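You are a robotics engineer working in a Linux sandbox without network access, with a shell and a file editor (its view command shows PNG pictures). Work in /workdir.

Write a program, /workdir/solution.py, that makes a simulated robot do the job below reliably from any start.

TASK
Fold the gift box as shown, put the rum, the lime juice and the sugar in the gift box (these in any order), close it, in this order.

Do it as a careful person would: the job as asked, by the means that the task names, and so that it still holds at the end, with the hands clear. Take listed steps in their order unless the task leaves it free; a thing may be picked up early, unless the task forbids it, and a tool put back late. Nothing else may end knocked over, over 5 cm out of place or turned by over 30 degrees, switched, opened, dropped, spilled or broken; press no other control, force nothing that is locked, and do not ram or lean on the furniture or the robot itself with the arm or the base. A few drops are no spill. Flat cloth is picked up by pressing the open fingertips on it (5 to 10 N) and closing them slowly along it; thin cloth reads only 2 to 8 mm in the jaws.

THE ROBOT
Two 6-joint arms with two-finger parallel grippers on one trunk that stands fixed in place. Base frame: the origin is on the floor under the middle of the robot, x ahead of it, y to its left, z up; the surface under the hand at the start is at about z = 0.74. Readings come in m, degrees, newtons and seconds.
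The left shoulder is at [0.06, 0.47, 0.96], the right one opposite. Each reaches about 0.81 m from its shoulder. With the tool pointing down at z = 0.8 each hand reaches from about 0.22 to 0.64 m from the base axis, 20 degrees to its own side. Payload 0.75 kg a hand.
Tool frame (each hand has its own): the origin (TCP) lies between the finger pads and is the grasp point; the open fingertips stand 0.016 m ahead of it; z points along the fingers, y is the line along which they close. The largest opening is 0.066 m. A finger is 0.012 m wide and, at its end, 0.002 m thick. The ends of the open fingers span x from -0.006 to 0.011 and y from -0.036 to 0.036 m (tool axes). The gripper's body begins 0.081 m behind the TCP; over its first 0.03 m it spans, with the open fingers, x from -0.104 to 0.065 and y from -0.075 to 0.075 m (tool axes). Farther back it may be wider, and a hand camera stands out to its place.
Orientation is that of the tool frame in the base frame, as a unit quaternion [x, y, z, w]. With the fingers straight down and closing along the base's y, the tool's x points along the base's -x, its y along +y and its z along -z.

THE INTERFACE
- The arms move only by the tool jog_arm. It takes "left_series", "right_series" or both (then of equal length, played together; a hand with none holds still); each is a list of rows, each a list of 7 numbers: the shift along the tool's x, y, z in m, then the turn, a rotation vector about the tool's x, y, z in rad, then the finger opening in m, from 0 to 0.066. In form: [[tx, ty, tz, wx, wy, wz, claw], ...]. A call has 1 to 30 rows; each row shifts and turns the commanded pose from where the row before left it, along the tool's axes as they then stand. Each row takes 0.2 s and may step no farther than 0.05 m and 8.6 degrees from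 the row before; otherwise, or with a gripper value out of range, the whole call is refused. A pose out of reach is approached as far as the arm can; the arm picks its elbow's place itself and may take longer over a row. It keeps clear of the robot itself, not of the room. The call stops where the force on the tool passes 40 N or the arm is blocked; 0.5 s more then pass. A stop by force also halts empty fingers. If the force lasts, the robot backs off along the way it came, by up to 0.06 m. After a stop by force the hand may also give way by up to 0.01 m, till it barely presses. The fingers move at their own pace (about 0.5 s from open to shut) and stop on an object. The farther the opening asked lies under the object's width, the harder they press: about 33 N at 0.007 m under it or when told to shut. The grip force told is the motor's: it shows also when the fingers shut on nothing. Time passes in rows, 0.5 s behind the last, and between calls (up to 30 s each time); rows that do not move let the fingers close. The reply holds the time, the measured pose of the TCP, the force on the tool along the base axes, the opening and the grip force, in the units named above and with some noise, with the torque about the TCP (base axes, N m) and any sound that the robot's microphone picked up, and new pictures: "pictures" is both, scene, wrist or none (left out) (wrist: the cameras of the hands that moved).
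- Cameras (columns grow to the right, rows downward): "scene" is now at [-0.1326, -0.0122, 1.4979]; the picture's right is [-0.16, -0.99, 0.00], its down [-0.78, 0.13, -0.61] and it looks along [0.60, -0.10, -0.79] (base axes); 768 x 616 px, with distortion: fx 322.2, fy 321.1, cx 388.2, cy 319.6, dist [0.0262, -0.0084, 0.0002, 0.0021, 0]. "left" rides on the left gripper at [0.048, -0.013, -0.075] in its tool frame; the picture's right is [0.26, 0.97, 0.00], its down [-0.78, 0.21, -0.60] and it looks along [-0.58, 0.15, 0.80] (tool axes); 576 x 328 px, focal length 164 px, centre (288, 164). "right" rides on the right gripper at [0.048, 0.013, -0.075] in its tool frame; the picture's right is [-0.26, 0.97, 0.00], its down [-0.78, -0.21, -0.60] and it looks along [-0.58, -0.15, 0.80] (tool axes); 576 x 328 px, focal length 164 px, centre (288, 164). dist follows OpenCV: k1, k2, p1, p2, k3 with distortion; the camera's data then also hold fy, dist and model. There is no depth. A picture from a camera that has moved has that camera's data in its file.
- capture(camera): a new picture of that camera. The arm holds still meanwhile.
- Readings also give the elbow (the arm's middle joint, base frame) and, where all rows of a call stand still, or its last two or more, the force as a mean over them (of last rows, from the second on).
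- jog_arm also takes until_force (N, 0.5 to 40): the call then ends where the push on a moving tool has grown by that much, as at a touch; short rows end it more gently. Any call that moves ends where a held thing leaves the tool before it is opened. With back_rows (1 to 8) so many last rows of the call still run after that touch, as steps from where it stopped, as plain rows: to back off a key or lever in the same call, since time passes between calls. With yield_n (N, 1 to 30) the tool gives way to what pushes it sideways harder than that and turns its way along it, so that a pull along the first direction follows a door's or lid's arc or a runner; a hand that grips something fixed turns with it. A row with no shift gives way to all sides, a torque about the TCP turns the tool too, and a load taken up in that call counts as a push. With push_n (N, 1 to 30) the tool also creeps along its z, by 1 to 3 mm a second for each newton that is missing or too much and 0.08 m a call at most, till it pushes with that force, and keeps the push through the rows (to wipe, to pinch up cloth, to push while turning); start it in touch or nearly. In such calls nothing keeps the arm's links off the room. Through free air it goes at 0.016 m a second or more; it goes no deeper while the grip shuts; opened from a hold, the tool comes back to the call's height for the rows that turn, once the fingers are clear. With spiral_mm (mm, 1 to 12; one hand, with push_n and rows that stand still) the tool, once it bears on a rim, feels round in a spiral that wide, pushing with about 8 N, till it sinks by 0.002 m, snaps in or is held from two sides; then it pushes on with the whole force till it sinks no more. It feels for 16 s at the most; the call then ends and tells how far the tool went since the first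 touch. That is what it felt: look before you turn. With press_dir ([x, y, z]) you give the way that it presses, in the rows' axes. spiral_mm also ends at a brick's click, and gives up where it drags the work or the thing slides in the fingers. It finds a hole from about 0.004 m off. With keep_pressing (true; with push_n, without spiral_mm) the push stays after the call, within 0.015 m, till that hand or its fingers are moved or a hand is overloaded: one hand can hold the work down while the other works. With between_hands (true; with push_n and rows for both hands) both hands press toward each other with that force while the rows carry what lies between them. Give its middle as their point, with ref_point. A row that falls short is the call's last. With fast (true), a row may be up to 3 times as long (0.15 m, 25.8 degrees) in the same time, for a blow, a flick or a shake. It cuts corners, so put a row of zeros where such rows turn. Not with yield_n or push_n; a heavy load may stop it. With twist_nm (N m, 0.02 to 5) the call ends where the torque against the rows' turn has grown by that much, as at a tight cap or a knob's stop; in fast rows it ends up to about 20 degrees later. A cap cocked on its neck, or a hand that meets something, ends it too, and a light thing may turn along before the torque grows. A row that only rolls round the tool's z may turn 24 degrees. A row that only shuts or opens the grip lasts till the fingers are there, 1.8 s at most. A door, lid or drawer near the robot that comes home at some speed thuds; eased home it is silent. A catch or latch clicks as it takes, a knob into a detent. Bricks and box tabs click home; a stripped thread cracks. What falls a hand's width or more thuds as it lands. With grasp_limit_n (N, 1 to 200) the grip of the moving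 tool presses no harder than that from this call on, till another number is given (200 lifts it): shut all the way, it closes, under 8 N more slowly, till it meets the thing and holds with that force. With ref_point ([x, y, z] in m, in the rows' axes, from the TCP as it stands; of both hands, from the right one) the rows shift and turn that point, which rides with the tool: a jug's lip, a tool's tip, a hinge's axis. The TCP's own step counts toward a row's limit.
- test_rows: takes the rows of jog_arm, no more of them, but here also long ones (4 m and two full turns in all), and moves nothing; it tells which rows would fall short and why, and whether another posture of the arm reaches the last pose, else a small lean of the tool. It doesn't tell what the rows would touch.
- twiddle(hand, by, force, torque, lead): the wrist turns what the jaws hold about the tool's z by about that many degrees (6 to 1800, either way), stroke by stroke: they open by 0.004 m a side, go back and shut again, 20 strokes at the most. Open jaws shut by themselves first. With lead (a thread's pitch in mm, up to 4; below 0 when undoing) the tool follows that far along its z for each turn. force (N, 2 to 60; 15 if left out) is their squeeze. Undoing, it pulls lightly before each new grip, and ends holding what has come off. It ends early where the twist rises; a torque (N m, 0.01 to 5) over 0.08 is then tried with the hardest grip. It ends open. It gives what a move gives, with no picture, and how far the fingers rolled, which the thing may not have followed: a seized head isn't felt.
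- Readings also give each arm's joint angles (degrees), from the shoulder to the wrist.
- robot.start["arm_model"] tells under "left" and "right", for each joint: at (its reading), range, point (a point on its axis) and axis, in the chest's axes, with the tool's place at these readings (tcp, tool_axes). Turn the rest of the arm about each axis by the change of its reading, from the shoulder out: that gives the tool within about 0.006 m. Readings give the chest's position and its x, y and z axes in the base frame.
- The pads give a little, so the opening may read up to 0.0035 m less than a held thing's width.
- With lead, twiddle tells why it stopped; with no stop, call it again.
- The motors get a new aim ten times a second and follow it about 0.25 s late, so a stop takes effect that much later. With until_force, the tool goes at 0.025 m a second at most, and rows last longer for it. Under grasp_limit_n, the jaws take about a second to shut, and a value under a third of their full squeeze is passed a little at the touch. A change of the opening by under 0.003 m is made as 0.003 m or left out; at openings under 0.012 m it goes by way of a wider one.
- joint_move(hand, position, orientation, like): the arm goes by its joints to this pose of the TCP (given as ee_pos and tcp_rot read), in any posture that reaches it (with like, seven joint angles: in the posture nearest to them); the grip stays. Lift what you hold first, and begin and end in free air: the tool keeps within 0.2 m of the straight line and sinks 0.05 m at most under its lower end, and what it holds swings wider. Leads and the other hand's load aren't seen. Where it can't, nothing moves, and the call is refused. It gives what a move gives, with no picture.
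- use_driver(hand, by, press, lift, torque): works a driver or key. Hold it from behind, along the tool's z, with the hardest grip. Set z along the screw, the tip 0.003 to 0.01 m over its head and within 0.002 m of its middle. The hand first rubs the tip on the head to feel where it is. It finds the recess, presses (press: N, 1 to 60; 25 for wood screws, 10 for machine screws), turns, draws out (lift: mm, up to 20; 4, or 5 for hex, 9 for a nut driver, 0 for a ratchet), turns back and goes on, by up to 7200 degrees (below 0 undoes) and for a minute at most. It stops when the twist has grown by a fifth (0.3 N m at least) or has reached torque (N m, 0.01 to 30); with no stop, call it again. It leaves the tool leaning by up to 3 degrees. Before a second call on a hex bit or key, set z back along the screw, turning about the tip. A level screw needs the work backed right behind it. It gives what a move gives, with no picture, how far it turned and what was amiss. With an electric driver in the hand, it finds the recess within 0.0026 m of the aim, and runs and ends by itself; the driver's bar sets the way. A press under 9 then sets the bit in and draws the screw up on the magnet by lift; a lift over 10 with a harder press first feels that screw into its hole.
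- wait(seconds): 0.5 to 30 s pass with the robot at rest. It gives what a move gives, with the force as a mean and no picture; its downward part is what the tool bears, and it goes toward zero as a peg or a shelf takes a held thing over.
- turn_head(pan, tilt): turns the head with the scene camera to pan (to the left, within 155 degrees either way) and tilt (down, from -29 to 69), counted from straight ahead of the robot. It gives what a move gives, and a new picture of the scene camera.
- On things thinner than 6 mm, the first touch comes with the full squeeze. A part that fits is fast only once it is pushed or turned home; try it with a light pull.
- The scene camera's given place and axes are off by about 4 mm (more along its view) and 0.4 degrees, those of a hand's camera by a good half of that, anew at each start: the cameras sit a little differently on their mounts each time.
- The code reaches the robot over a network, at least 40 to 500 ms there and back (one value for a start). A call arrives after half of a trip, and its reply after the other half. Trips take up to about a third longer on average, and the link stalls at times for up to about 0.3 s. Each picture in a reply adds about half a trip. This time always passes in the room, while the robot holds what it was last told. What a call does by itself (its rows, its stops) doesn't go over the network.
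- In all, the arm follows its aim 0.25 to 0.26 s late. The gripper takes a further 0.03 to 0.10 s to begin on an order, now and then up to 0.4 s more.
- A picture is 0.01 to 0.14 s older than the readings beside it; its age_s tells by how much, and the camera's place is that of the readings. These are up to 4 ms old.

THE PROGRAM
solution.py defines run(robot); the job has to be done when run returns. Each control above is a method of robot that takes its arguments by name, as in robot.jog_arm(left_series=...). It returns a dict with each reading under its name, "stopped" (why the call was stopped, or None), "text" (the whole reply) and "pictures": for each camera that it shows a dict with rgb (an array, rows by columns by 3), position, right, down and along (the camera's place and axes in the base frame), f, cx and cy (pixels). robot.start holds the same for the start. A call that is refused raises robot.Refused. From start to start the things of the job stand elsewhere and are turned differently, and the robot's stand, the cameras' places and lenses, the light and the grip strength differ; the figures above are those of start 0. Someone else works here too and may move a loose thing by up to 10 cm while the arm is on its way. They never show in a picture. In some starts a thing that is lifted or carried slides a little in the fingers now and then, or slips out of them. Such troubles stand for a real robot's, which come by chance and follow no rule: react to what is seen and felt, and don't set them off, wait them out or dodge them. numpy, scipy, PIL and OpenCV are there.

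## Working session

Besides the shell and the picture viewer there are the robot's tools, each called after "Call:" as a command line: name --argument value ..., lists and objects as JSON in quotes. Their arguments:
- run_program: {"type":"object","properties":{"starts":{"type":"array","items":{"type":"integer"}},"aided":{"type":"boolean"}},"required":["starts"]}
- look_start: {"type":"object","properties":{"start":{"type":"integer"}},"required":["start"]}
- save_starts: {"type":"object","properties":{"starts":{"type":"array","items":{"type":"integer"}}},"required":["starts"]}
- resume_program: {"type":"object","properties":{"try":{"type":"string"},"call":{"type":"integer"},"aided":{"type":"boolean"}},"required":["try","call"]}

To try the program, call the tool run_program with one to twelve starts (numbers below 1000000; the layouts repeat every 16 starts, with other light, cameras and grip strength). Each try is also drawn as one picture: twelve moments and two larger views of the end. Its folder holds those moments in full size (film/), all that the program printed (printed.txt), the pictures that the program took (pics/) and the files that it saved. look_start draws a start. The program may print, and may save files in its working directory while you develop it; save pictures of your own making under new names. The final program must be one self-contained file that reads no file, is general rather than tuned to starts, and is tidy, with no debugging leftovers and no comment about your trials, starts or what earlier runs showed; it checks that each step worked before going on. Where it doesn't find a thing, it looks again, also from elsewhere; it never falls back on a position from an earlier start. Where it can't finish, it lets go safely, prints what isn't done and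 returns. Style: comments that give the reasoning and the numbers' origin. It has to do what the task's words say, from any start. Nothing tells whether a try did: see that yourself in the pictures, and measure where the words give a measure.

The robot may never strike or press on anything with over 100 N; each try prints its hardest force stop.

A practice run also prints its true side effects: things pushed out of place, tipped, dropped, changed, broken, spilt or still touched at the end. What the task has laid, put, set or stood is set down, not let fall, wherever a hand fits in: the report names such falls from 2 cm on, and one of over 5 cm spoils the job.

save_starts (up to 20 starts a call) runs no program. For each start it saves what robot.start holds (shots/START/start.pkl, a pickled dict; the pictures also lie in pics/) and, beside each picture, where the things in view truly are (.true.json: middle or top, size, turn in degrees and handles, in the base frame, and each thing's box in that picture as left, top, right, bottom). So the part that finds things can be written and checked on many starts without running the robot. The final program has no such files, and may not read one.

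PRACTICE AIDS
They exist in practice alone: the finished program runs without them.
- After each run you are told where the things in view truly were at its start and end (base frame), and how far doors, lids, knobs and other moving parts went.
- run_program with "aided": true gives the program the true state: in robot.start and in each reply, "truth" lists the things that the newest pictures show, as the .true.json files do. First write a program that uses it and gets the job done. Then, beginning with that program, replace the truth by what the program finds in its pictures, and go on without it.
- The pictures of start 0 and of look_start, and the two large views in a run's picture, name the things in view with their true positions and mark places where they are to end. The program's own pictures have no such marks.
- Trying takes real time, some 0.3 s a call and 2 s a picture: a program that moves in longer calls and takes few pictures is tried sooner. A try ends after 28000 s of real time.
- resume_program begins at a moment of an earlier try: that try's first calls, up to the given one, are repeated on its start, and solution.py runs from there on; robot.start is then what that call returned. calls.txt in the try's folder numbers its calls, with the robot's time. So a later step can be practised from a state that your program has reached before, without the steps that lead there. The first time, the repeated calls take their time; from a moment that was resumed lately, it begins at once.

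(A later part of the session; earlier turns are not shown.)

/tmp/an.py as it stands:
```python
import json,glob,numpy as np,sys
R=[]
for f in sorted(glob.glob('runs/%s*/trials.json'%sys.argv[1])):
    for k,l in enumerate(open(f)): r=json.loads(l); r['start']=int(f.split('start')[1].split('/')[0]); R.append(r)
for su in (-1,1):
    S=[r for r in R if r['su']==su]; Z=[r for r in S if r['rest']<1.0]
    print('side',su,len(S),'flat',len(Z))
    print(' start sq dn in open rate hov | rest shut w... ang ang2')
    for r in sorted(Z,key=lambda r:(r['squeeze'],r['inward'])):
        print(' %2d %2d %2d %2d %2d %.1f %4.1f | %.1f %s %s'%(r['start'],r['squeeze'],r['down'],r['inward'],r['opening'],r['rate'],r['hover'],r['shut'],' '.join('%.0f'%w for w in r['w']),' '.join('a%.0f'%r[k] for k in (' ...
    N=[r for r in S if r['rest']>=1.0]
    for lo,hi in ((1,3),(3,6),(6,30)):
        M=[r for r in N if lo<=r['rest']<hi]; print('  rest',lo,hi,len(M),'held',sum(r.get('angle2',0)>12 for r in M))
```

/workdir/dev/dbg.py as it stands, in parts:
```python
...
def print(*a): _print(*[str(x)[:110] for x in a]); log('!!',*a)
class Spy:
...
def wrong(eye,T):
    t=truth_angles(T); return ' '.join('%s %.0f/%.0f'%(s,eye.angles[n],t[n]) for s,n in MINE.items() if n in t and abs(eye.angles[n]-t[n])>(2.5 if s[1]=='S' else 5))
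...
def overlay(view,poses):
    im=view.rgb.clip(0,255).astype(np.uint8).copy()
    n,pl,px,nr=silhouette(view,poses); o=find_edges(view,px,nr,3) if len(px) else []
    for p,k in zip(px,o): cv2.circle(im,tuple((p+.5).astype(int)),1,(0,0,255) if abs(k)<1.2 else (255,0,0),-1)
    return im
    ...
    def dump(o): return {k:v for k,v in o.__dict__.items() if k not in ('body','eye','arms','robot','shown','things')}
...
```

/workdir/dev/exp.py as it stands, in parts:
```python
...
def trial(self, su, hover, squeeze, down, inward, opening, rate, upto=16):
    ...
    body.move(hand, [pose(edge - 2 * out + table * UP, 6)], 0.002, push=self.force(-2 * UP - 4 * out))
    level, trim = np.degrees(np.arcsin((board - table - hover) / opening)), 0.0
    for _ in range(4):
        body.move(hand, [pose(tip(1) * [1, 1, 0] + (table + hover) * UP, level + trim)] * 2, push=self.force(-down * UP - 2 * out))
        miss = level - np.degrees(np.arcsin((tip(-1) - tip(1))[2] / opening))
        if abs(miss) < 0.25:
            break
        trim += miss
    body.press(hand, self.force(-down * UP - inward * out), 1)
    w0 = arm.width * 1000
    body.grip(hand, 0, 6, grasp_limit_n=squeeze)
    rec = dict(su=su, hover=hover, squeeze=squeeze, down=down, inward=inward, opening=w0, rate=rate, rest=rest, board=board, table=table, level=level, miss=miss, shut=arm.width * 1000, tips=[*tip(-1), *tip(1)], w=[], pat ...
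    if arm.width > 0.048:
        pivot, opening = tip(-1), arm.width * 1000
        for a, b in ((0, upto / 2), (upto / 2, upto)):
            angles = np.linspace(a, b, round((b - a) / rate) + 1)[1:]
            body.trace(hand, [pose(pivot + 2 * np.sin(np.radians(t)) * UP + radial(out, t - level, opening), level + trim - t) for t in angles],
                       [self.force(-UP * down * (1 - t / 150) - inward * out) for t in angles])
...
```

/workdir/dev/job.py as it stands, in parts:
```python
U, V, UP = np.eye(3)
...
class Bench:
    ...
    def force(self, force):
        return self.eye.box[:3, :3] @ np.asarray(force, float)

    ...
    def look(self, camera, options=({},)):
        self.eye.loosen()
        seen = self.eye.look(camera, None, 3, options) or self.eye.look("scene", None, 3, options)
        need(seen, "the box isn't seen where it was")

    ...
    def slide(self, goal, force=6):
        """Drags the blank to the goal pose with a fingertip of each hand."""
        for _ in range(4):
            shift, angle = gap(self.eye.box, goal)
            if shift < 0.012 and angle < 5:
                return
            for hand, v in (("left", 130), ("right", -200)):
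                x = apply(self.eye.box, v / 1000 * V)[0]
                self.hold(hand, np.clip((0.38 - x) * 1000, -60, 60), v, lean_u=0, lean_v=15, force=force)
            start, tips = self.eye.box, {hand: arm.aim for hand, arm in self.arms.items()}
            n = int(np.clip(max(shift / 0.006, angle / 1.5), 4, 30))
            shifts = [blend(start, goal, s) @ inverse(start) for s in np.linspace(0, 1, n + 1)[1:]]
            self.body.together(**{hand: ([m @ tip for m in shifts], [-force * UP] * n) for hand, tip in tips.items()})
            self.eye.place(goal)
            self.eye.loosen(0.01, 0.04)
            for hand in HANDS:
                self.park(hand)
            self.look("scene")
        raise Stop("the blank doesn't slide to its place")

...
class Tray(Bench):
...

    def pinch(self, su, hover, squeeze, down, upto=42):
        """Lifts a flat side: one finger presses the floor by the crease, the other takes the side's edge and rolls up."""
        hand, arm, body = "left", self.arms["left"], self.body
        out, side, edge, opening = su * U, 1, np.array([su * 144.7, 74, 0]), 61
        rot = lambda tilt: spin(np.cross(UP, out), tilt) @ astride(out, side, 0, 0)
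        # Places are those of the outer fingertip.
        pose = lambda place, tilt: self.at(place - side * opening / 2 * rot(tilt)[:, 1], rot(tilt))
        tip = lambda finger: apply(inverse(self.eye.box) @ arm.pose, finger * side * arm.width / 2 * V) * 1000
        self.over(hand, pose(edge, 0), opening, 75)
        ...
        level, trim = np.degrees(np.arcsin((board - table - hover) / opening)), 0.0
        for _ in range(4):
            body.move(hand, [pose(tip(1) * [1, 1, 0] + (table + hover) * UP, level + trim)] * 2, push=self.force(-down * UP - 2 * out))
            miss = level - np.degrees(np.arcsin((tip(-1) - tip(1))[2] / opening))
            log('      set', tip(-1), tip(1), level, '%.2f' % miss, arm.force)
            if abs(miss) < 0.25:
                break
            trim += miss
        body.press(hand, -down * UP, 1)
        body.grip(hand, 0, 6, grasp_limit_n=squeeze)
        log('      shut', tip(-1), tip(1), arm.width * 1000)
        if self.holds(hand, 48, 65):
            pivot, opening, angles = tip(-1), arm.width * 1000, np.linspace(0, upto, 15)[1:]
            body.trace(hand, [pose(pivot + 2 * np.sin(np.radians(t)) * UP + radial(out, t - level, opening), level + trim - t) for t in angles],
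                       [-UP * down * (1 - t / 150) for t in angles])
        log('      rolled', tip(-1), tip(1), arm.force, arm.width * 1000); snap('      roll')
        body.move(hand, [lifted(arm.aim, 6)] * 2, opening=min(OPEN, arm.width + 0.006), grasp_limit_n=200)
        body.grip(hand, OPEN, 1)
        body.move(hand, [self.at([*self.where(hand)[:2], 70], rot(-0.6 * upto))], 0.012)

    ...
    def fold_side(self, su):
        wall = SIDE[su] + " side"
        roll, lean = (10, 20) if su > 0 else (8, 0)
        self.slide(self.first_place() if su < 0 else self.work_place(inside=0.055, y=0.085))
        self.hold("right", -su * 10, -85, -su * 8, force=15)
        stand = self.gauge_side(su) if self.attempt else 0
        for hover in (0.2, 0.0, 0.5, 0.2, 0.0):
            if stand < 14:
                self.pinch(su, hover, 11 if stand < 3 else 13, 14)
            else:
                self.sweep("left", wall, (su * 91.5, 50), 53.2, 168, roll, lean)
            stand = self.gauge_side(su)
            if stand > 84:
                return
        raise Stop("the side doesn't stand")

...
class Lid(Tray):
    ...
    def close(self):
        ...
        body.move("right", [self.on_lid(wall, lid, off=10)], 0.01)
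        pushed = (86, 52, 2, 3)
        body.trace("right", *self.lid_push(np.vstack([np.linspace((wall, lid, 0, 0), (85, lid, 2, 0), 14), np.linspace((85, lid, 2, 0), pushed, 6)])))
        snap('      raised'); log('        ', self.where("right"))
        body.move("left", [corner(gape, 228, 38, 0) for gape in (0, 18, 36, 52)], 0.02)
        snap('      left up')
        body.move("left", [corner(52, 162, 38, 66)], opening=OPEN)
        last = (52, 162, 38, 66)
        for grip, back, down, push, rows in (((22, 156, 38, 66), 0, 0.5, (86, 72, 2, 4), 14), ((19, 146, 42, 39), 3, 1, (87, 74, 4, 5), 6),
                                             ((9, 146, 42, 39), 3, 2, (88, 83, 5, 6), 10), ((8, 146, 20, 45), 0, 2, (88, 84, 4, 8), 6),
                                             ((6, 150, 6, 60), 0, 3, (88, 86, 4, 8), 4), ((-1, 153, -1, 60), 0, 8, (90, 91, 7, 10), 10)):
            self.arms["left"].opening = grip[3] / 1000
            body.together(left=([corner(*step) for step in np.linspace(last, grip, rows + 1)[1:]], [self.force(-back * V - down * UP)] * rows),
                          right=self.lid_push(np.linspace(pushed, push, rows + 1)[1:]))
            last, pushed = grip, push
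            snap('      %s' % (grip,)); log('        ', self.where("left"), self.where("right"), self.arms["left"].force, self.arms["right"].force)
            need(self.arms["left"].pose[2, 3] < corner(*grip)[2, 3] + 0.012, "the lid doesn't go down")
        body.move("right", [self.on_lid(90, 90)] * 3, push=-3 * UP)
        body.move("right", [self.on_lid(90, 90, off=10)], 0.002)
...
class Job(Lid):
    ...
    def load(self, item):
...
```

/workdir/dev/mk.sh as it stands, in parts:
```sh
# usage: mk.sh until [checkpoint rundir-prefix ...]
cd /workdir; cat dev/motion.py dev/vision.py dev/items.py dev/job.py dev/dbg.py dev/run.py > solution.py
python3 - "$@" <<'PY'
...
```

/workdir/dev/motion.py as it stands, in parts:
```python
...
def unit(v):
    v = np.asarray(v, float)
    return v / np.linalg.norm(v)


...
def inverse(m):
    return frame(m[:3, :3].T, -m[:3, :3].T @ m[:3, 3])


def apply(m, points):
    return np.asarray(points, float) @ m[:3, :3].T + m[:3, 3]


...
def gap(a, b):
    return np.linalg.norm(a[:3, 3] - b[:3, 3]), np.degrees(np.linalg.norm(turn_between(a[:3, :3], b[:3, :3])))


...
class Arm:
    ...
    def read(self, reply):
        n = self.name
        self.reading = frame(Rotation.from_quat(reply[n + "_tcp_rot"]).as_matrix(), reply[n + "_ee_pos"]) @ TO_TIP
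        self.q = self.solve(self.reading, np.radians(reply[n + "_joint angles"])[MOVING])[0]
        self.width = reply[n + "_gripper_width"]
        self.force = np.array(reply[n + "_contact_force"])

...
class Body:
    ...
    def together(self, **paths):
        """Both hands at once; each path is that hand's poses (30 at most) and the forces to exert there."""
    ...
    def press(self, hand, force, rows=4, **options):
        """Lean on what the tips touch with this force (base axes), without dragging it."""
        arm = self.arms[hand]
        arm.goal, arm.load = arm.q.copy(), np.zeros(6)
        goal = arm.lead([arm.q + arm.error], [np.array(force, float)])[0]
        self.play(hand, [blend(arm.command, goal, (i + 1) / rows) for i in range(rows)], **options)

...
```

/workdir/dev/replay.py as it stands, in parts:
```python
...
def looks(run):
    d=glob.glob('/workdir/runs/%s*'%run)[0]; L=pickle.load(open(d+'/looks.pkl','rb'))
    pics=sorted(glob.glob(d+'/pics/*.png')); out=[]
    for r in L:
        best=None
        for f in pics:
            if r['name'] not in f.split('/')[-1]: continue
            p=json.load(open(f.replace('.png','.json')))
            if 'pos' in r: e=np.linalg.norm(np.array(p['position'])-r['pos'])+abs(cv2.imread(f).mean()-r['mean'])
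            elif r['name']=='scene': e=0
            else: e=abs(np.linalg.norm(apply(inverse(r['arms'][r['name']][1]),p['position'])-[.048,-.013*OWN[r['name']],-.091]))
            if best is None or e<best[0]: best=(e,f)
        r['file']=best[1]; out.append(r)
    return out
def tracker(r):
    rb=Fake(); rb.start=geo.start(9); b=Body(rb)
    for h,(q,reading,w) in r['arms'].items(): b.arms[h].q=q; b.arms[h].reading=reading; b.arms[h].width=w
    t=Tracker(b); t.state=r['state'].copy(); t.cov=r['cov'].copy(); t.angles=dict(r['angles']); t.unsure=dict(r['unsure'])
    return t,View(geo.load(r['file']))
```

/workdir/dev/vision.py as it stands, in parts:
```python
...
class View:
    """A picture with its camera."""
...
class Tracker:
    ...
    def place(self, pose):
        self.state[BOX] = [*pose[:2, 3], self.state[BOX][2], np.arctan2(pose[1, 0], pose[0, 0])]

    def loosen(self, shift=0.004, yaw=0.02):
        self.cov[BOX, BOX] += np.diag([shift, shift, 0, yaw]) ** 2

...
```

```bash
cd /workdir; cat >> /tmp/an.py <<'EOF'
print('counts by down x inward')
for su in (-1,1):
    S=[r for r in R if r['su']==su]
    print([[sum(r['down']==d and r['inward']==i for r in S) for i in (-3,0,4,8)] for d in (9,14,19)])
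    for r in S:
        if r['rest']>=1 and not r.get('angle2',0)>12: print(' fail %2d sq%2d dn%2d in%2d op%2d rest %.0f shut %.1f'%(r['start'],r['squeeze'],r['down'],r['inward'],r['opening'],r['rest'],r['shut']),np.round(r['w']))
    for d in (9,14,19):
      for i in (0,4,8):
        M=[r for r in S if r['down']==d and r['inward']==i]
        if M: print('  dn',d,'in',i,'F mean %.0f max %.0f'%(np.mean([max(np.linalg.norm(f) for f in r['F']) for r in M]),np.max([max(np.linalg.norm(f) for f in r['F']) for r in M])), 'slid', [round(r['opening']-r['w'][-1]) for r in M if r['squeeze']<=11 and r['w']])
EOF
python3 /tmp/an.py 092 | sed -n '/counts/,$p'; grep -h -B3 STOP runs/092_start3/log.txt | cut -c1-110 | head -24
```

```text
counts by down x inward
[[13, 13, 7, 11], [13, 11, 13, 9], [0, 2, 3, 2]]
 fail  1 sq 7 dn 9 in-3 op64 rest 3 shut 62.5 [62. 54. 54.]
 fail 15 sq22 dn 9 in-3 op61 rest 17 shut 47.5 []
 fail  7 sq22 dn 9 in-3 op56 rest 5 shut 49.9 [43.]
 fail  7 sq22 dn14 in-3 op55 rest 9 shut 49.1 [45. 45.]
 fail  7 sq22 dn 9 in-3 op58 rest 11 shut 49.3 [43.]
  dn 9 in 0 F mean 22 max 29 slid [7, 3, 1, 2, 9, 4, 4]
  dn 9 in 4 F mean 25 max 30 slid [3, 3, 2]
  dn 9 in 8 F mean 29 max 33 slid [6, 2, 3, 2, 2, 0, 2]
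  dn 14 in 0 F mean 26 max 32 slid [1, 2, 1, 3, 3, 2, 2]
  dn 14 in 4 F mean 30 max 32 slid [6, 2, 4, 7, 4, 1, 1, 1]
  dn 14 in 8 F mean 32 max 37 slid [2, 2, 2, 2, 1, 3]
  dn 19 in 0 F mean 32 max 33 slid [3, 4]
  dn 19 in 4 F mean 36 max 39 slid [2, 2]
  dn 19 in 8 F mean 36 max 36 slid [1]
[[10, 16, 8, 8], [12, 14, 8, 8], [5, 9, 1, 1]]
 fail 10 sq22 dn 9 in 0 op56 rest 13 shut 48.5 [40.]
 fail 10 sq22 dn 9 in-3 op57 rest 13 shut 48.5 [38.]
 fail 11 sq22 dn14 in 0 op56 rest 14 shut 56.1 [42.]
 fail 12 sq16 dn 9 in-3 op61 rest 1 shut 60.8 [49. 11.]
 fail 12 sq22 dn 9 in 4 op61 rest 8 shut 56.4 [43.]
 fail 14 sq22 dn19 in 8 op57 rest 6 shut 30.5 []
 fail 15 sq22 dn14 in-3 op66 rest 11 shut 63.8 [48. 43.]
 fail  3 sq16 dn 9 in-3 op56 rest 10 shut 49.9 [44.]
 fail  3 sq16 dn 9 in 0 op56 rest 12 shut 56.6 [45. 41.]
 fail  4 sq 7 dn19 in 0 op65 rest 13 shut 48.3 [33.]
 fail  6 sq22 dn 9 in 0 op61 rest 11 shut 49.0 [39.]
 fail  7 sq22 dn 9 in 8 op64 rest 8 shut 50.1 [36.]
 fail  7 sq22 dn 9 in 0 op65 rest 10 shut 49.3 [34.]
  dn 9 in 0 F mean 21 max 25 slid [2, 2, 9, 4, 1, 9, 17, 13, 22, 4]
  dn 9 in 4 F mean 24 max 28 slid [3, 2, 3, 3]
  dn 9 in 8 F mean 27 max 30 slid [6, 3, 10, 4]
  dn 14 in 0 F mean 29 max 31 slid [4, 2, 3, 1, 6, 16, 5, 3, 8]
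  dn 14 in 4 F mean 30 max 35 slid [3, 5, 2, 2, 6]
  dn 14 in 8 F mean 32 max 36 slid [2, 1, 4]
  dn 19 in 0 F mean 34 max 37 slid [1, 1, 2, 2, 2, 32, 2, 3]
  dn 19 in 4 F mean 30 max 30 slid []
  dn 19 in 8 F mean 6 max 6 slid []
      look #135 left 61 68 0.6 True err [-0.5  0.4] -1.4 | nS5 box(402 80 741 y1 t0) | est/true nS 0/5
      look #155 left 54 65 0.4 True err [-1.2  0.9] -0.8 | nS7 box(403 79 741 y0 t0) | est/true nS 0/7
      look #175 left 48 60 0.3 True err [-0.7  1.7] -0.8 | box(402 79 741 y0 t0) | est/true nS 0/8
      STOP 185 stopped in row 1 (left hand): the force on the tool passed its limit at 48 N (the readings
--
   FAILED left #187 t386 
   FAILED right #188 t386 
      look #202 left 50 65 0.4 True err [-1.4  1.1] -0.9 | box(404 80 741 y0 t0) | est/true nS 0/8
      STOP 212 stopped in row 1 (left hand): the force on the tool passed its limit at 42 N (the readings
--
   FAILED left #214 t442 
   FAILED right #215 t442 
      look #229 left 49 61 0.4 True err [-1.1  0.8] -1.1 | box(405 81 741 y0 t0) | est/true nS 0/8
      STOP 245 stopped in row 2 (left hand): the force on the tool passed its limit at 47 N (the readings
--
   FAILED left #247 t512 
   FAILED right #248 t512 
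      look #262 left 57 66 1.3 True err [-1.3  1. ] -0.7 | box(410 80 741 y-1 t0) | est/true nS 0/9
      STOP 280 stopped in row 2 (left hand): the force on the tool passed its limit at 46 N (the readings
--
   FAILED right #283 t585 
      look #297 left 49 63 1.6 True err [-0.6  1.3] -1.4 | box(415 79 741 y-1 t0) | est/true nS 0/10
      look #320 left 48 64 0.7 True err [-1.   0.7] -0.8 | nS12 box(415 77 741 y-2 t0) | est/true nS 0/12
      STOP 336 stopped in row 2 (left hand): the force on the tool passed its limit at 40 N (the readings
```

```bash
cd /workdir; python3 - <<'EOF'
p='dev/job.py'; s=open(p).read()
s=s.replace("def pinch(self, su, hover, squeeze, down, upto=42):","def pinch(self, su, hover, squeeze, inward, down=11, upto=42):")
s=s.replace("body.press(hand, -down * UP, 1)\n","body.press(hand, self.force(-down * UP - inward * out), 1)\n")
s=s.replace("[-UP * down * (1 - t / 150) for t in angles])","[self.force(-down * (1 - t / 150) * UP - inward * (1 - t / 80) * out) for t in angles])")
s=s.replace("""        for hover in (0.2, 0.0, 0.5, 0.2, 0.0):
            if stand < 14:
                self.pinch(su, hover, 11 if stand < 3 else 13, 14)""","""        for hover, squeeze, inward in ((0.2, 9, 5), (0.0, 11, 6), (0.5, 8, 7), (0.2, 12, 5), (0.0, 9, 8)):
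            if stand < 14:
                self.pinch(su, hover, squeeze, inward)""")
old=s[s.index("            self.body.together(**{hand: ([m @ tip"):s.index("            self.eye.place(goal)\n            self.eye.loosen(0.01, 0.04)")]
new="""            drag = lambda tip: 0.4 * unit((shifts[-1] @ tip - tip)[:3, 3]) - UP
            self.body.together(**{hand: ([m @ tip for m in shifts], [force * drag(tip)] * n) for hand, tip in tips.items()})
"""
s=s.replace(old,new)
s=s.replace("""        for _ in range(4):
            shift, angle = gap(self.eye.box, goal)
            if shift < 0.012 and angle < 5:""","""        for within in (0.012, 0.012, 0.015, 0.018, 0.02):
            shift, angle = gap(self.eye.box, goal)
            if shift < within and angle < 5:""")
s=s.replace("(87, 74, 4, 5), 6)","(87, 74, 4, 7), 6)").replace("(88, 83, 5, 6), 10)","(88, 83, 5, 8), 10)").replace("((-1, 153, -1, 60), 0, 8,","((-0.5, 153, 0, 60), 0, 6,")
open(p,'w').write(s)
EOF
for s in 1 2; do sed -n '/== 4 /,/== 5 /p' runs/090_start$s/log.txt | grep -e look -e pinch -e sweep | sed 's/box(.*t[0-9]*)//; s/  */ /g' | cut -c1-150; echo; done
cat > /tmp/show.py <<'EOF'
import sys; sys.path.insert(0,'/workdir/dev')
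from replay import *
from PIL import Image
ims=[]
for a in sys.argv[1:]:
    run,ns=a.split(':'); L=looks(run)
    for n in map(int,ns.split(',')):
        r=[x for x in L if x['n']==n][0]; t,v=tracker(r); ok=t.look(r['name'],v,r['tries'],r['options'])
        _print(run,n,t.last,wrong(t,r['T'])); im=Image.fromarray(overlay(*t.shown)); ims.append(im.rotate(180) if r['name']!='scene' else im.crop((100,140,676,468)))
W=Image.new('RGB',(576*2,328*((len(ims)+1)//2)))
for k,im in enumerate(ims): W.paste(im,(576*(k%2),328*(k//2)))
W.save('/tmp/a.png')
EOF
```

```text
 look #174 scene 394 397 0.7 True err [2.5 5.1] -0.4 | | est/true nS 95/91
 look #182 left 129 154 0.6 True err [3.1 1.7] -0.2 | | est/true nS 95/91
 after pinch 1 11 14 #199 t345 
 look #203 left 114 136 3.4 True err [3.2 1.5] 0.4 | | est/true fBE -10/0 fS 102/11 nS 95/91

 look #180 scene 338 370 1.2 True err [ 2.2 -1.4] 0.5 | | est/true nS 95/92
 look #188 left 96 157 0.9 True err [ 1.3 -0.7] 0.7 | | est/true nS 95/92
 after pinch 1 11 14 #204 t392 
 look #208 left 72 125 1.0 True err [ 3.2 -1.4] 1.2 | | est/true fS -3/4 nS 96/92
 look #212 left 75 149 0.8 True err [ 1.3 -0. ] 0.7 | | est/true fS -2/4 nS 96/92
 after pinch 1 11 14 #230 t449 fS17
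 look #234 left 75 122 1.5 True err [ 2.5 -1.6] 0.9 | | est/true fS 7/17 nS 97/92
 look #238 left 48 147 0.5 False err [ 2.5 -0.6] 0.9 | | est/true fS 7/17 nS 97/92
 look #239 scene 288 365 1.9 True err [0.8 0.4] 0.9 | | est/true fS 14/17 nS 96/92
 after pinch 1 13 14 #257 t507 fS29
 look #261 left 66 115 0.8 True err [ 2.4 -1.3] 0.5 | | est/true fS 51/29 nS 97/92
 look #265 left 124 181 5.2 True err [-2.2 -2.4] 0.1 | | est/true fS 72/29 nS 98/92
 after sweep left far side 168 10 20 #274 t547 
 look #276 left 64 112 1.3 True err [-0.3 -2. ] 0.5 | | est/true fS 48/29 nS 97/92
 look #280 left 110 181 5.4 True err [-4.3 -2.4] 0.0 | | est/true fS 71/29 nS 99/92
 after sweep left far side 168 10 20 #289 t579 
 look #291 left 60 116 0.7 True err [-2.7 -1.7] 0.3 | | est/true fS 24/29 nS 98/92
 look #302 scene 337 363 0.7 True err [-1.2 0.5] 0.8 | | est/true nS 98/92
 look #309 left 56 116 0.5 True err [-1. -1.4] 0.9 | | est/true fS -1/29 nS 97/92
 look #313 left 68 157 0.3 True err [-0.8 -1.4] 1.0 | | est/true fS -1/29 nS 97/92
 after pinch 1 11 14 #330 t665 fS30
 look #334 left 100 148 3.2 True err [-2. -0.5] 0.9 | | est/true fBE -10/1 fS 104/30 nS 97/92
```

```bash
cd /workdir; python3 /tmp/show.py 090_start1/:203 090_start2/:234,265,334 2>&1 | tail; sed -i 's#glob.glob(./workdir/runs/%s\*.%run)\[0\]#sorted(glob.glob("/workdir/runs/%s*"%run),key=len)[0]#' dev/replay.py; python3 /tmp/show.py 090_start1:203 090_start2:234,265,334 2>&1 | tail
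```

```text
Traceback (most recent call last):
  File "/tmp/show.py", line 6, in <module>
    run,ns=a.split(':'); L=looks(run)
                           ~~~~~^^^^^
  File "/workdir/dev/replay.py", line 9, in looks
    d=glob.glob('/workdir/runs/%s*'%run)[0]; L=pickle.load(open(d+'/looks.pkl','rb'))
                                                           ~~~~^^^^^^^^^^^^^^^^^^^^^
NotADirectoryError: [Errno 20] Not a directory: '/workdir/runs/090_start1/log.txt/looks.pkl'
Traceback (most recent call last):
  File "/tmp/show.py", line 9, in <module>
    _print(run,n,t.last,wrong(t,r['T'])); im=Image.fromarray(overlay(*t.shown)); ims.append(im.rotate(180) if r['name']!='scene' else im.crop((100,140,676,468)))
    ^^^^^^
NameError: name '_print' is not defined. Did you mean: 'print'?
```

View /tmp/a.png

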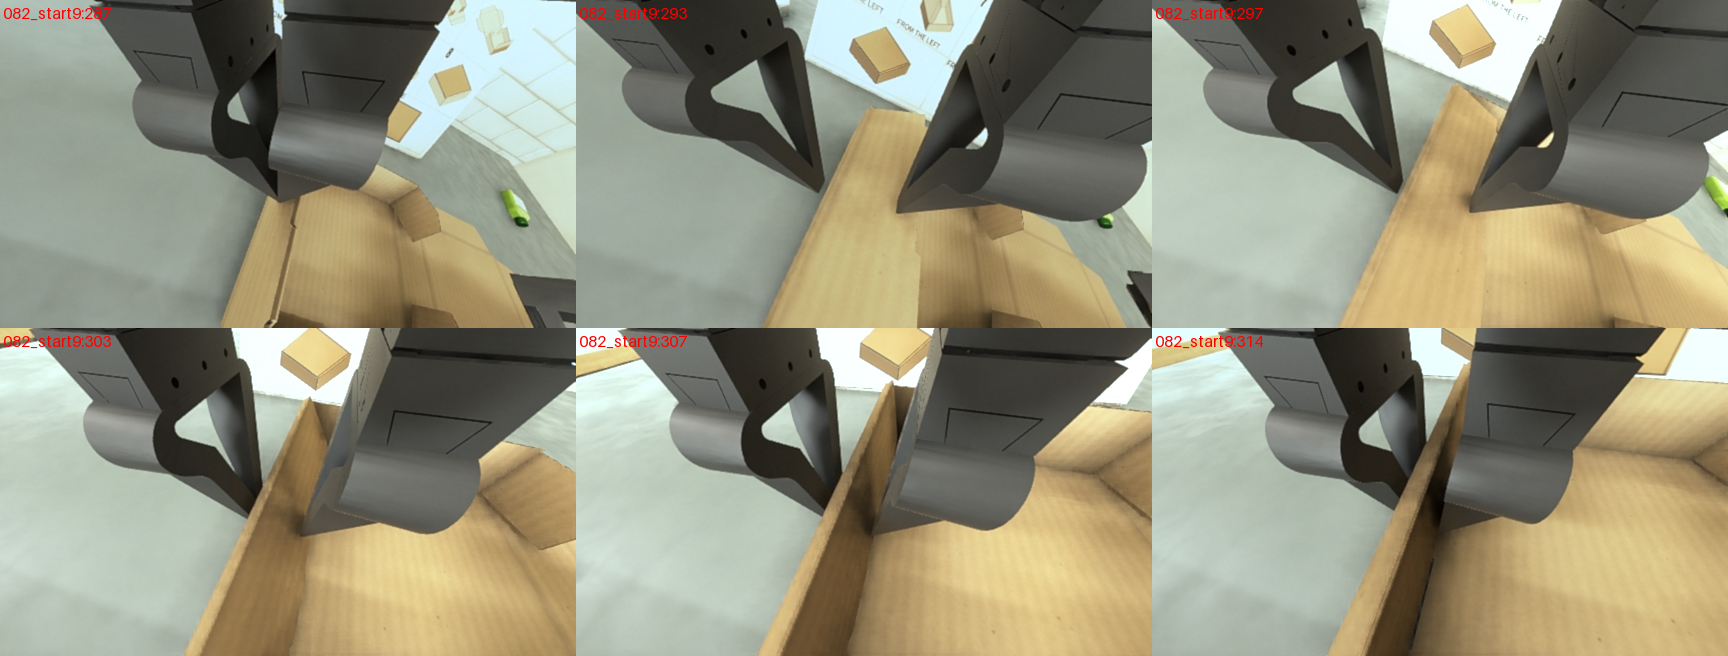

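```bash
cd /workdir; sed -i 's/^from replay import \*/from replay import *\nfrom builtins import print as _print/' /tmp/show.py; python3 /tmp/show.py 090_start1:203 090_start2:234,265,334 2>&1 | tail
```

```text
090_start1 203 ('left', 114, 136, 3.4, True) fBE -10/0 fS 102/11 nS 95/91
090_start2 234 ('left', 76, 122, 1.5, True) fS 7/17 nS 97/92
090_start2 265 ('left', 124, 181, 5.2, True) fS 72/29 nS 98/92
090_start2 334 ('left', 86, 119, 0.8, True) fS 15/30 nS 96/92
```

View /tmp/a.png

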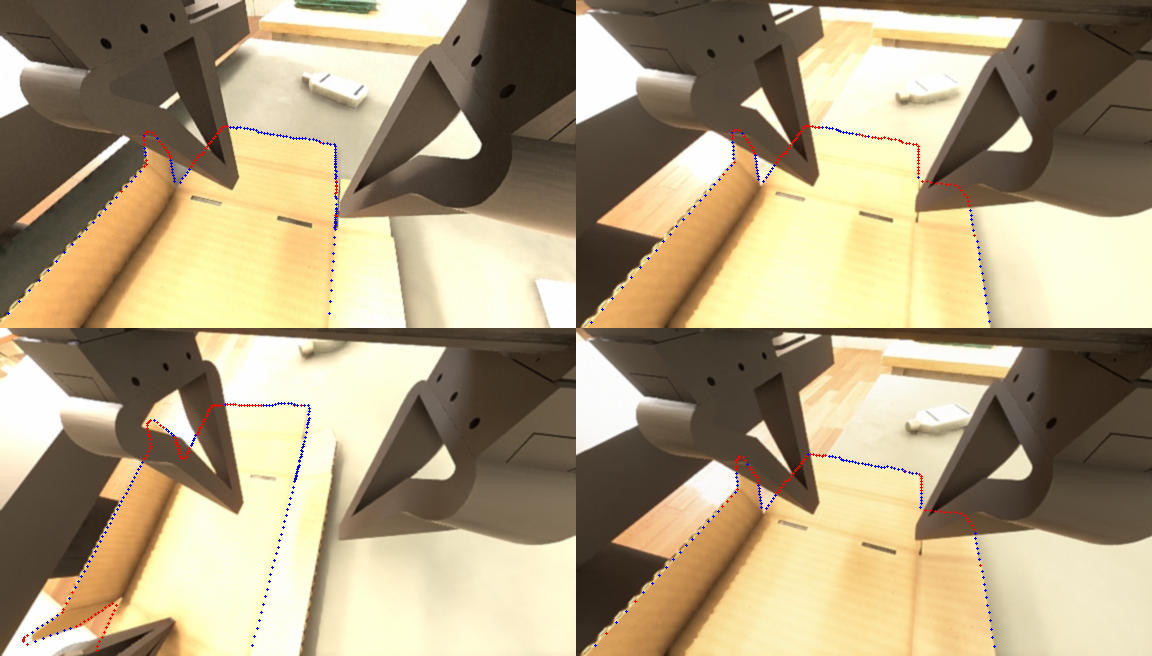

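```bash
cd /workdir; for s in 1 2 3 4 6 7 8 10; do echo "# $s $(grep -e ' lag' -e 'after sweep' runs/090_start$s/log.txt | awk '/ lag/{printf "%s ", $2} /after sweep/{x=""; for(i=1;i<=NF;i++) if($i ~ /^[nf][SW][0-9]/) x=$i; printf "-> %s%s %s | ", substr($4,1,1),substr($5,1,1), x}')"; done; for s in 1 2 3 4 6 7 8 10; do grep -h ' look' runs/090_start$s/log.txt | awk -v s=$s '{n++; r=$4/($5+1e-9); if($7=="False") f++; if(r<0.55) l++} END{print "start",s,"looks",n,"false",f+0,"weak",l+0}'; done
```

```text
# 1 4.7 4.2 -> ns nS91 | 
# 2 4.5 2.3 -> ns nS92 | -7.0 -> fs  | -8.4 -> fs  | 
# 3 4.7 3.8 3.5 -> ns nS95 | 11.6 9.7 3.4 -> fs fS93 | -3.9 -> fw fW100 | -3.1 -> nw nW97 | 
# 4 6.4 3.1 -> ns nS92 | 10.7 8.5 4.3 1.1 -> fs fS94 | -7.6 -> fw fW99 | -0.8 -> nw nW90 | 
# 6 8.0 -> ns nS88 | 11.6 9.0 2.7 -> fs fS91 | -2.0 -> fw fW95 | -1.7 -> nw nW95 | 
# 7 4.4 3.4 -> ns nS93 | 7.7 6.3 4.6 -0.6 -> fs fS93 | -2.6 -> fw fW96 | -0.8 -> nw nW94 | 
# 8 6.3 2.8 -> ns nS90 | 10.2 7.8 5.1 -0.2 -> fs fS92 | -3.5 -> fw fW97 | -0.8 -> nw nW93 | 
# 10 4.3 2.9 -> ns nS90 | 11.2 9.5 5.9 2.1 -> fs fS92 | -2.0 -> fw fW96 | -1.7 -> nw nW95 | 
start 1 looks 27 false 1 weak 1
start 2 looks 42 false 7 weak 12
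start 3 looks 77 false 4 weak 15
start 4 looks 66 false 0 weak 4
start 6 looks 57 false 1 weak 3
start 7 looks 57 false 2 weak 4
start 8 looks 54 false 0 weak 1
start 10 looks 84 false 1 weak 4
```

```bash
cd /workdir; for s in 2 3 6 7 10 1; do grep -h ' look' runs/090_start$s/log.txt | awk -v s=$s '{r=$4/($5+1e-9); if($7=="False"||r<0.5) printf "%s%s:%s/%s ", $2,substr($3,1,1),$4,$5} END{print "<- start",s}'; done; for s in 11 12 13 14 15; do grep -h ' look' runs/092_start$s/log.txt | awk -v s=$s '{n++; a+=$4/($5+1e-9); r=$4/($5+1e-9); if($7=="False"||r<0.5) printf "%s%s:%s/%s ", $2,substr($3,1,1),$4,$5} END{print "<- start",s, a/n}'; done
```

```text
#7l:68/223 #9l:50/284 #15l:94/251 #124l:24/61 #144l:39/90 #149l:31/95 #238l:48/147 #309l:56/116 #313l:68/157 <- start 2
#464l:132/289 #493r:113/241 #543r:33/117 #557l:28/86 #563r:60/130 #649r:35/106 #666l:38/105 <- start 3
#233l:58/155 <- start 6
#316r:50/109 #580l:40/100 #606r:34/106 <- start 7
#753r:49/99 #807l:43/108 <- start 10
#254l:44/110 <- start 1
<- start 11 0.823881
<- start 12 0.809149
<- start 13 0.822252
#340l:39/64 <- start 14 0.837992
<- start 15 0.77294
```

```bash
cd /workdir; python3 /tmp/show.py 090_start2:9,124,149 090_start3:464,543,557 090_start6:233 090_start7:606 2>&1 | tail
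```

```text
090_start2 9 ('left', 49, 279, 4.0, False) 
090_start2 124 ('left', 24, 60, 0.8, False) 
090_start2 149 ('left', 31, 95, 0.8, False) 
090_start3 464 ('left', 132, 290, 1.1, True) fS 92/90
090_start3 543 ('right', 28, 117, 0.5, False) 
090_start3 557 ('left', 28, 86, 0.5, False) WT 82/87 IW 99/92
090_start6 233 ('left', 58, 155, 0.2, False) nS 90/87
090_start7 606 ('right', 34, 106, 0.7, False) 
```

View /tmp/a.png

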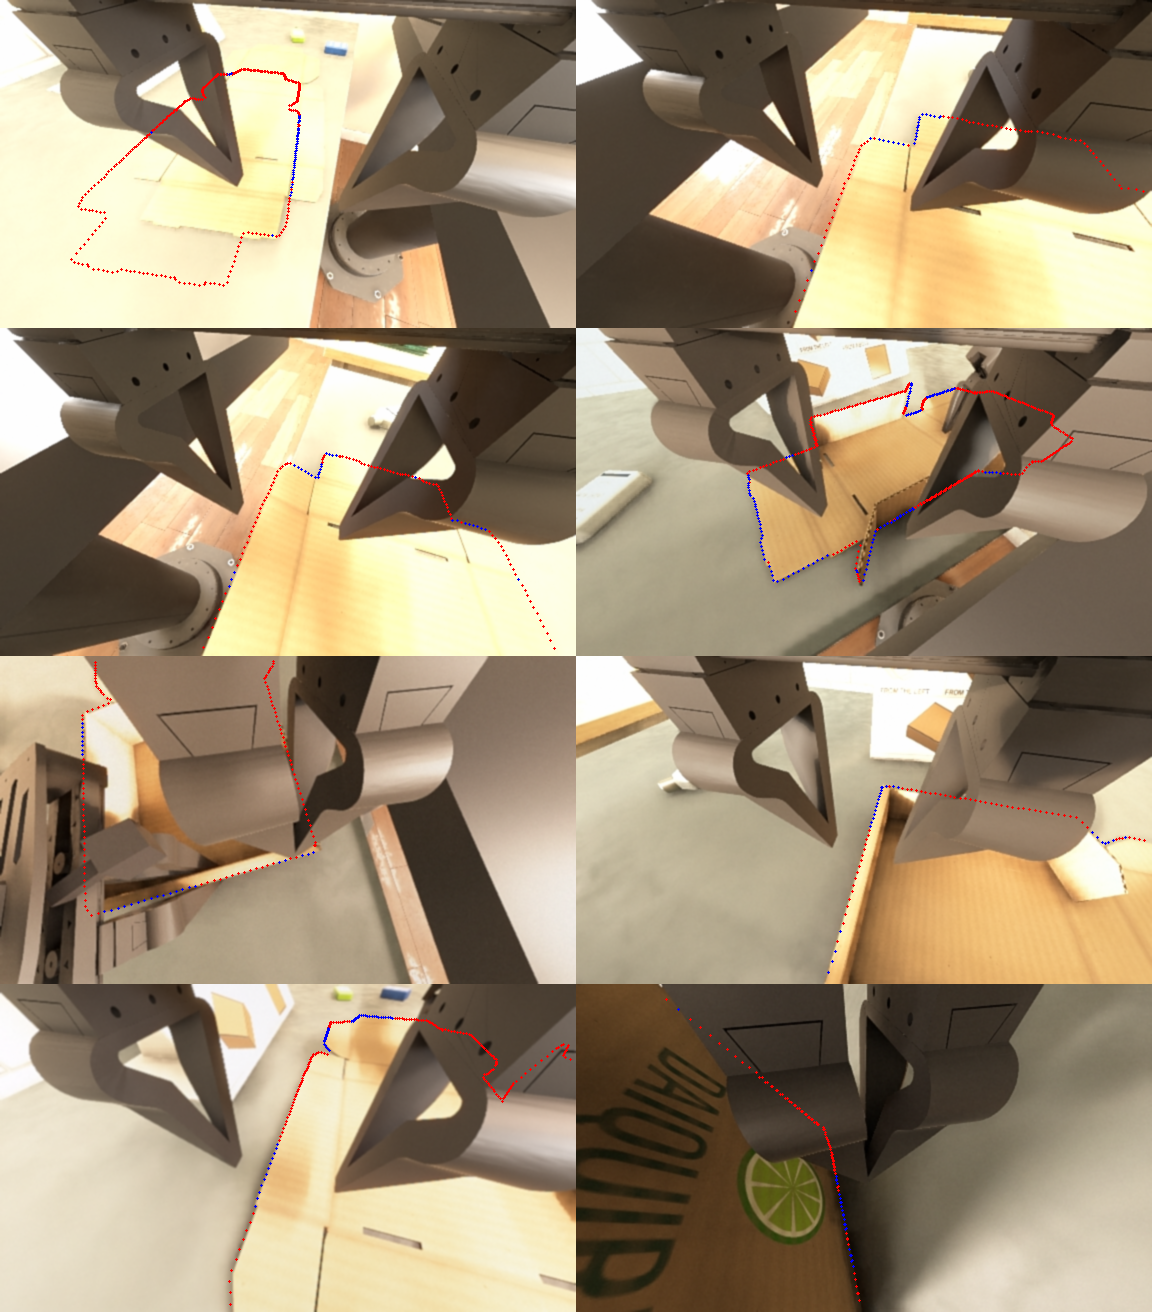

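```bash
cd /workdir; cat > /tmp/cache.py <<'EOF'
import sys; sys.path.insert(0,'/workdir/dev')
from replay import *
import os
from builtins import print
def quick(run):
    d='/workdir/runs/'+run; L=pickle.load(open(d+'/looks.pkl','rb')); pics=sorted(glob.glob(d+'/pics/*.png'))
    P=[(f,np.array(json.load(open(f.replace('.png','.json')))['position'])) for f in pics]; M={}
    for r in L:
        c=[f for f,p in P if r['name'] in f.split('/')[-1] and np.linalg.norm(p-r['pos'])<3e-4]
        for f in c:
            if f not in M: M[f]=cv2.imread(f).mean()
        r['file']=min(c,key=lambda f:abs(M[f]-r['mean'])); r['run']=run
    return L
A=[]
for run in sys.argv[2:]: A+=quick(run)
pickle.dump(A,open(sys.argv[1],'wb')); print(len(A))
EOF
python3 /tmp/cache.py /tmp/looks090.pkl 090_start{1,2,3,4,6,7,8,10} 092_start{11,12,13,14,15}; cat > /tmp/mask.py <<'EOF'
import sys; sys.path.insert(0,'/workdir/dev')
from replay import *
from builtins import print
from PIL import Image
A=pickle.load(open('/tmp/looks090.pkl','rb'))
HULL=np.array(eval(sys.argv[1]),float)
ims=[]
for name,lo,hi in (('left',64,67),('left',-1,1),('right',48,56),('right',-1,1)):
    S=[r for r in A if r['name']==name and lo<r['arms'][name][2]*1000<hi][:70]
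    st=np.array([cv2.imread(r['file']).astype(float).sum(2) for r in S]); st/=np.percentile(st,90,axis=(1,2))[:,None,None]
    im=np.dstack([(np.percentile(st,70,axis=0)*230).clip(0,255).astype(np.uint8)]*3).copy()
    r=S[0]; v=View(geo.load(r['file'])); cam=inverse(v.pose)@r['arms'][name][1]; w=r['arms'][name][2]
    for s in (1,-1):
        p=apply(cam,(HULL/1000+[0,w/2,0])*[1,s,1]); p[:,2]=p[:,2].clip(0.003)
        px=(p[:,:2]/p[:,2:]*v.focal+v.centre).clip(-5000,5000)
        cv2.polylines(im,[cv2.convexHull(px.astype(np.int32))],True,(255,0,0))
        for k,q in enumerate(px): cv2.circle(im,tuple(q.astype(int)),2,(0,255,0),-1)
    ims.append(Image.fromarray(im).rotate(180)); print(len(S))
W=Image.new('RGB',(576*2,328*2))
for k,im in enumerate(ims): W.paste(im,(576*(k%2),328*(k//2)))
W.save('/tmp/a.png')
EOF
python3 /tmp/mask.py "[(x,y,z) for xs,ys,z in (((-6,11),(0,2),0),((-14,18),(0,30),-45),((-22,22),(-8,30),-97)) for x in xs for y in ys]"
```

```text
530
70
6
42
37
```

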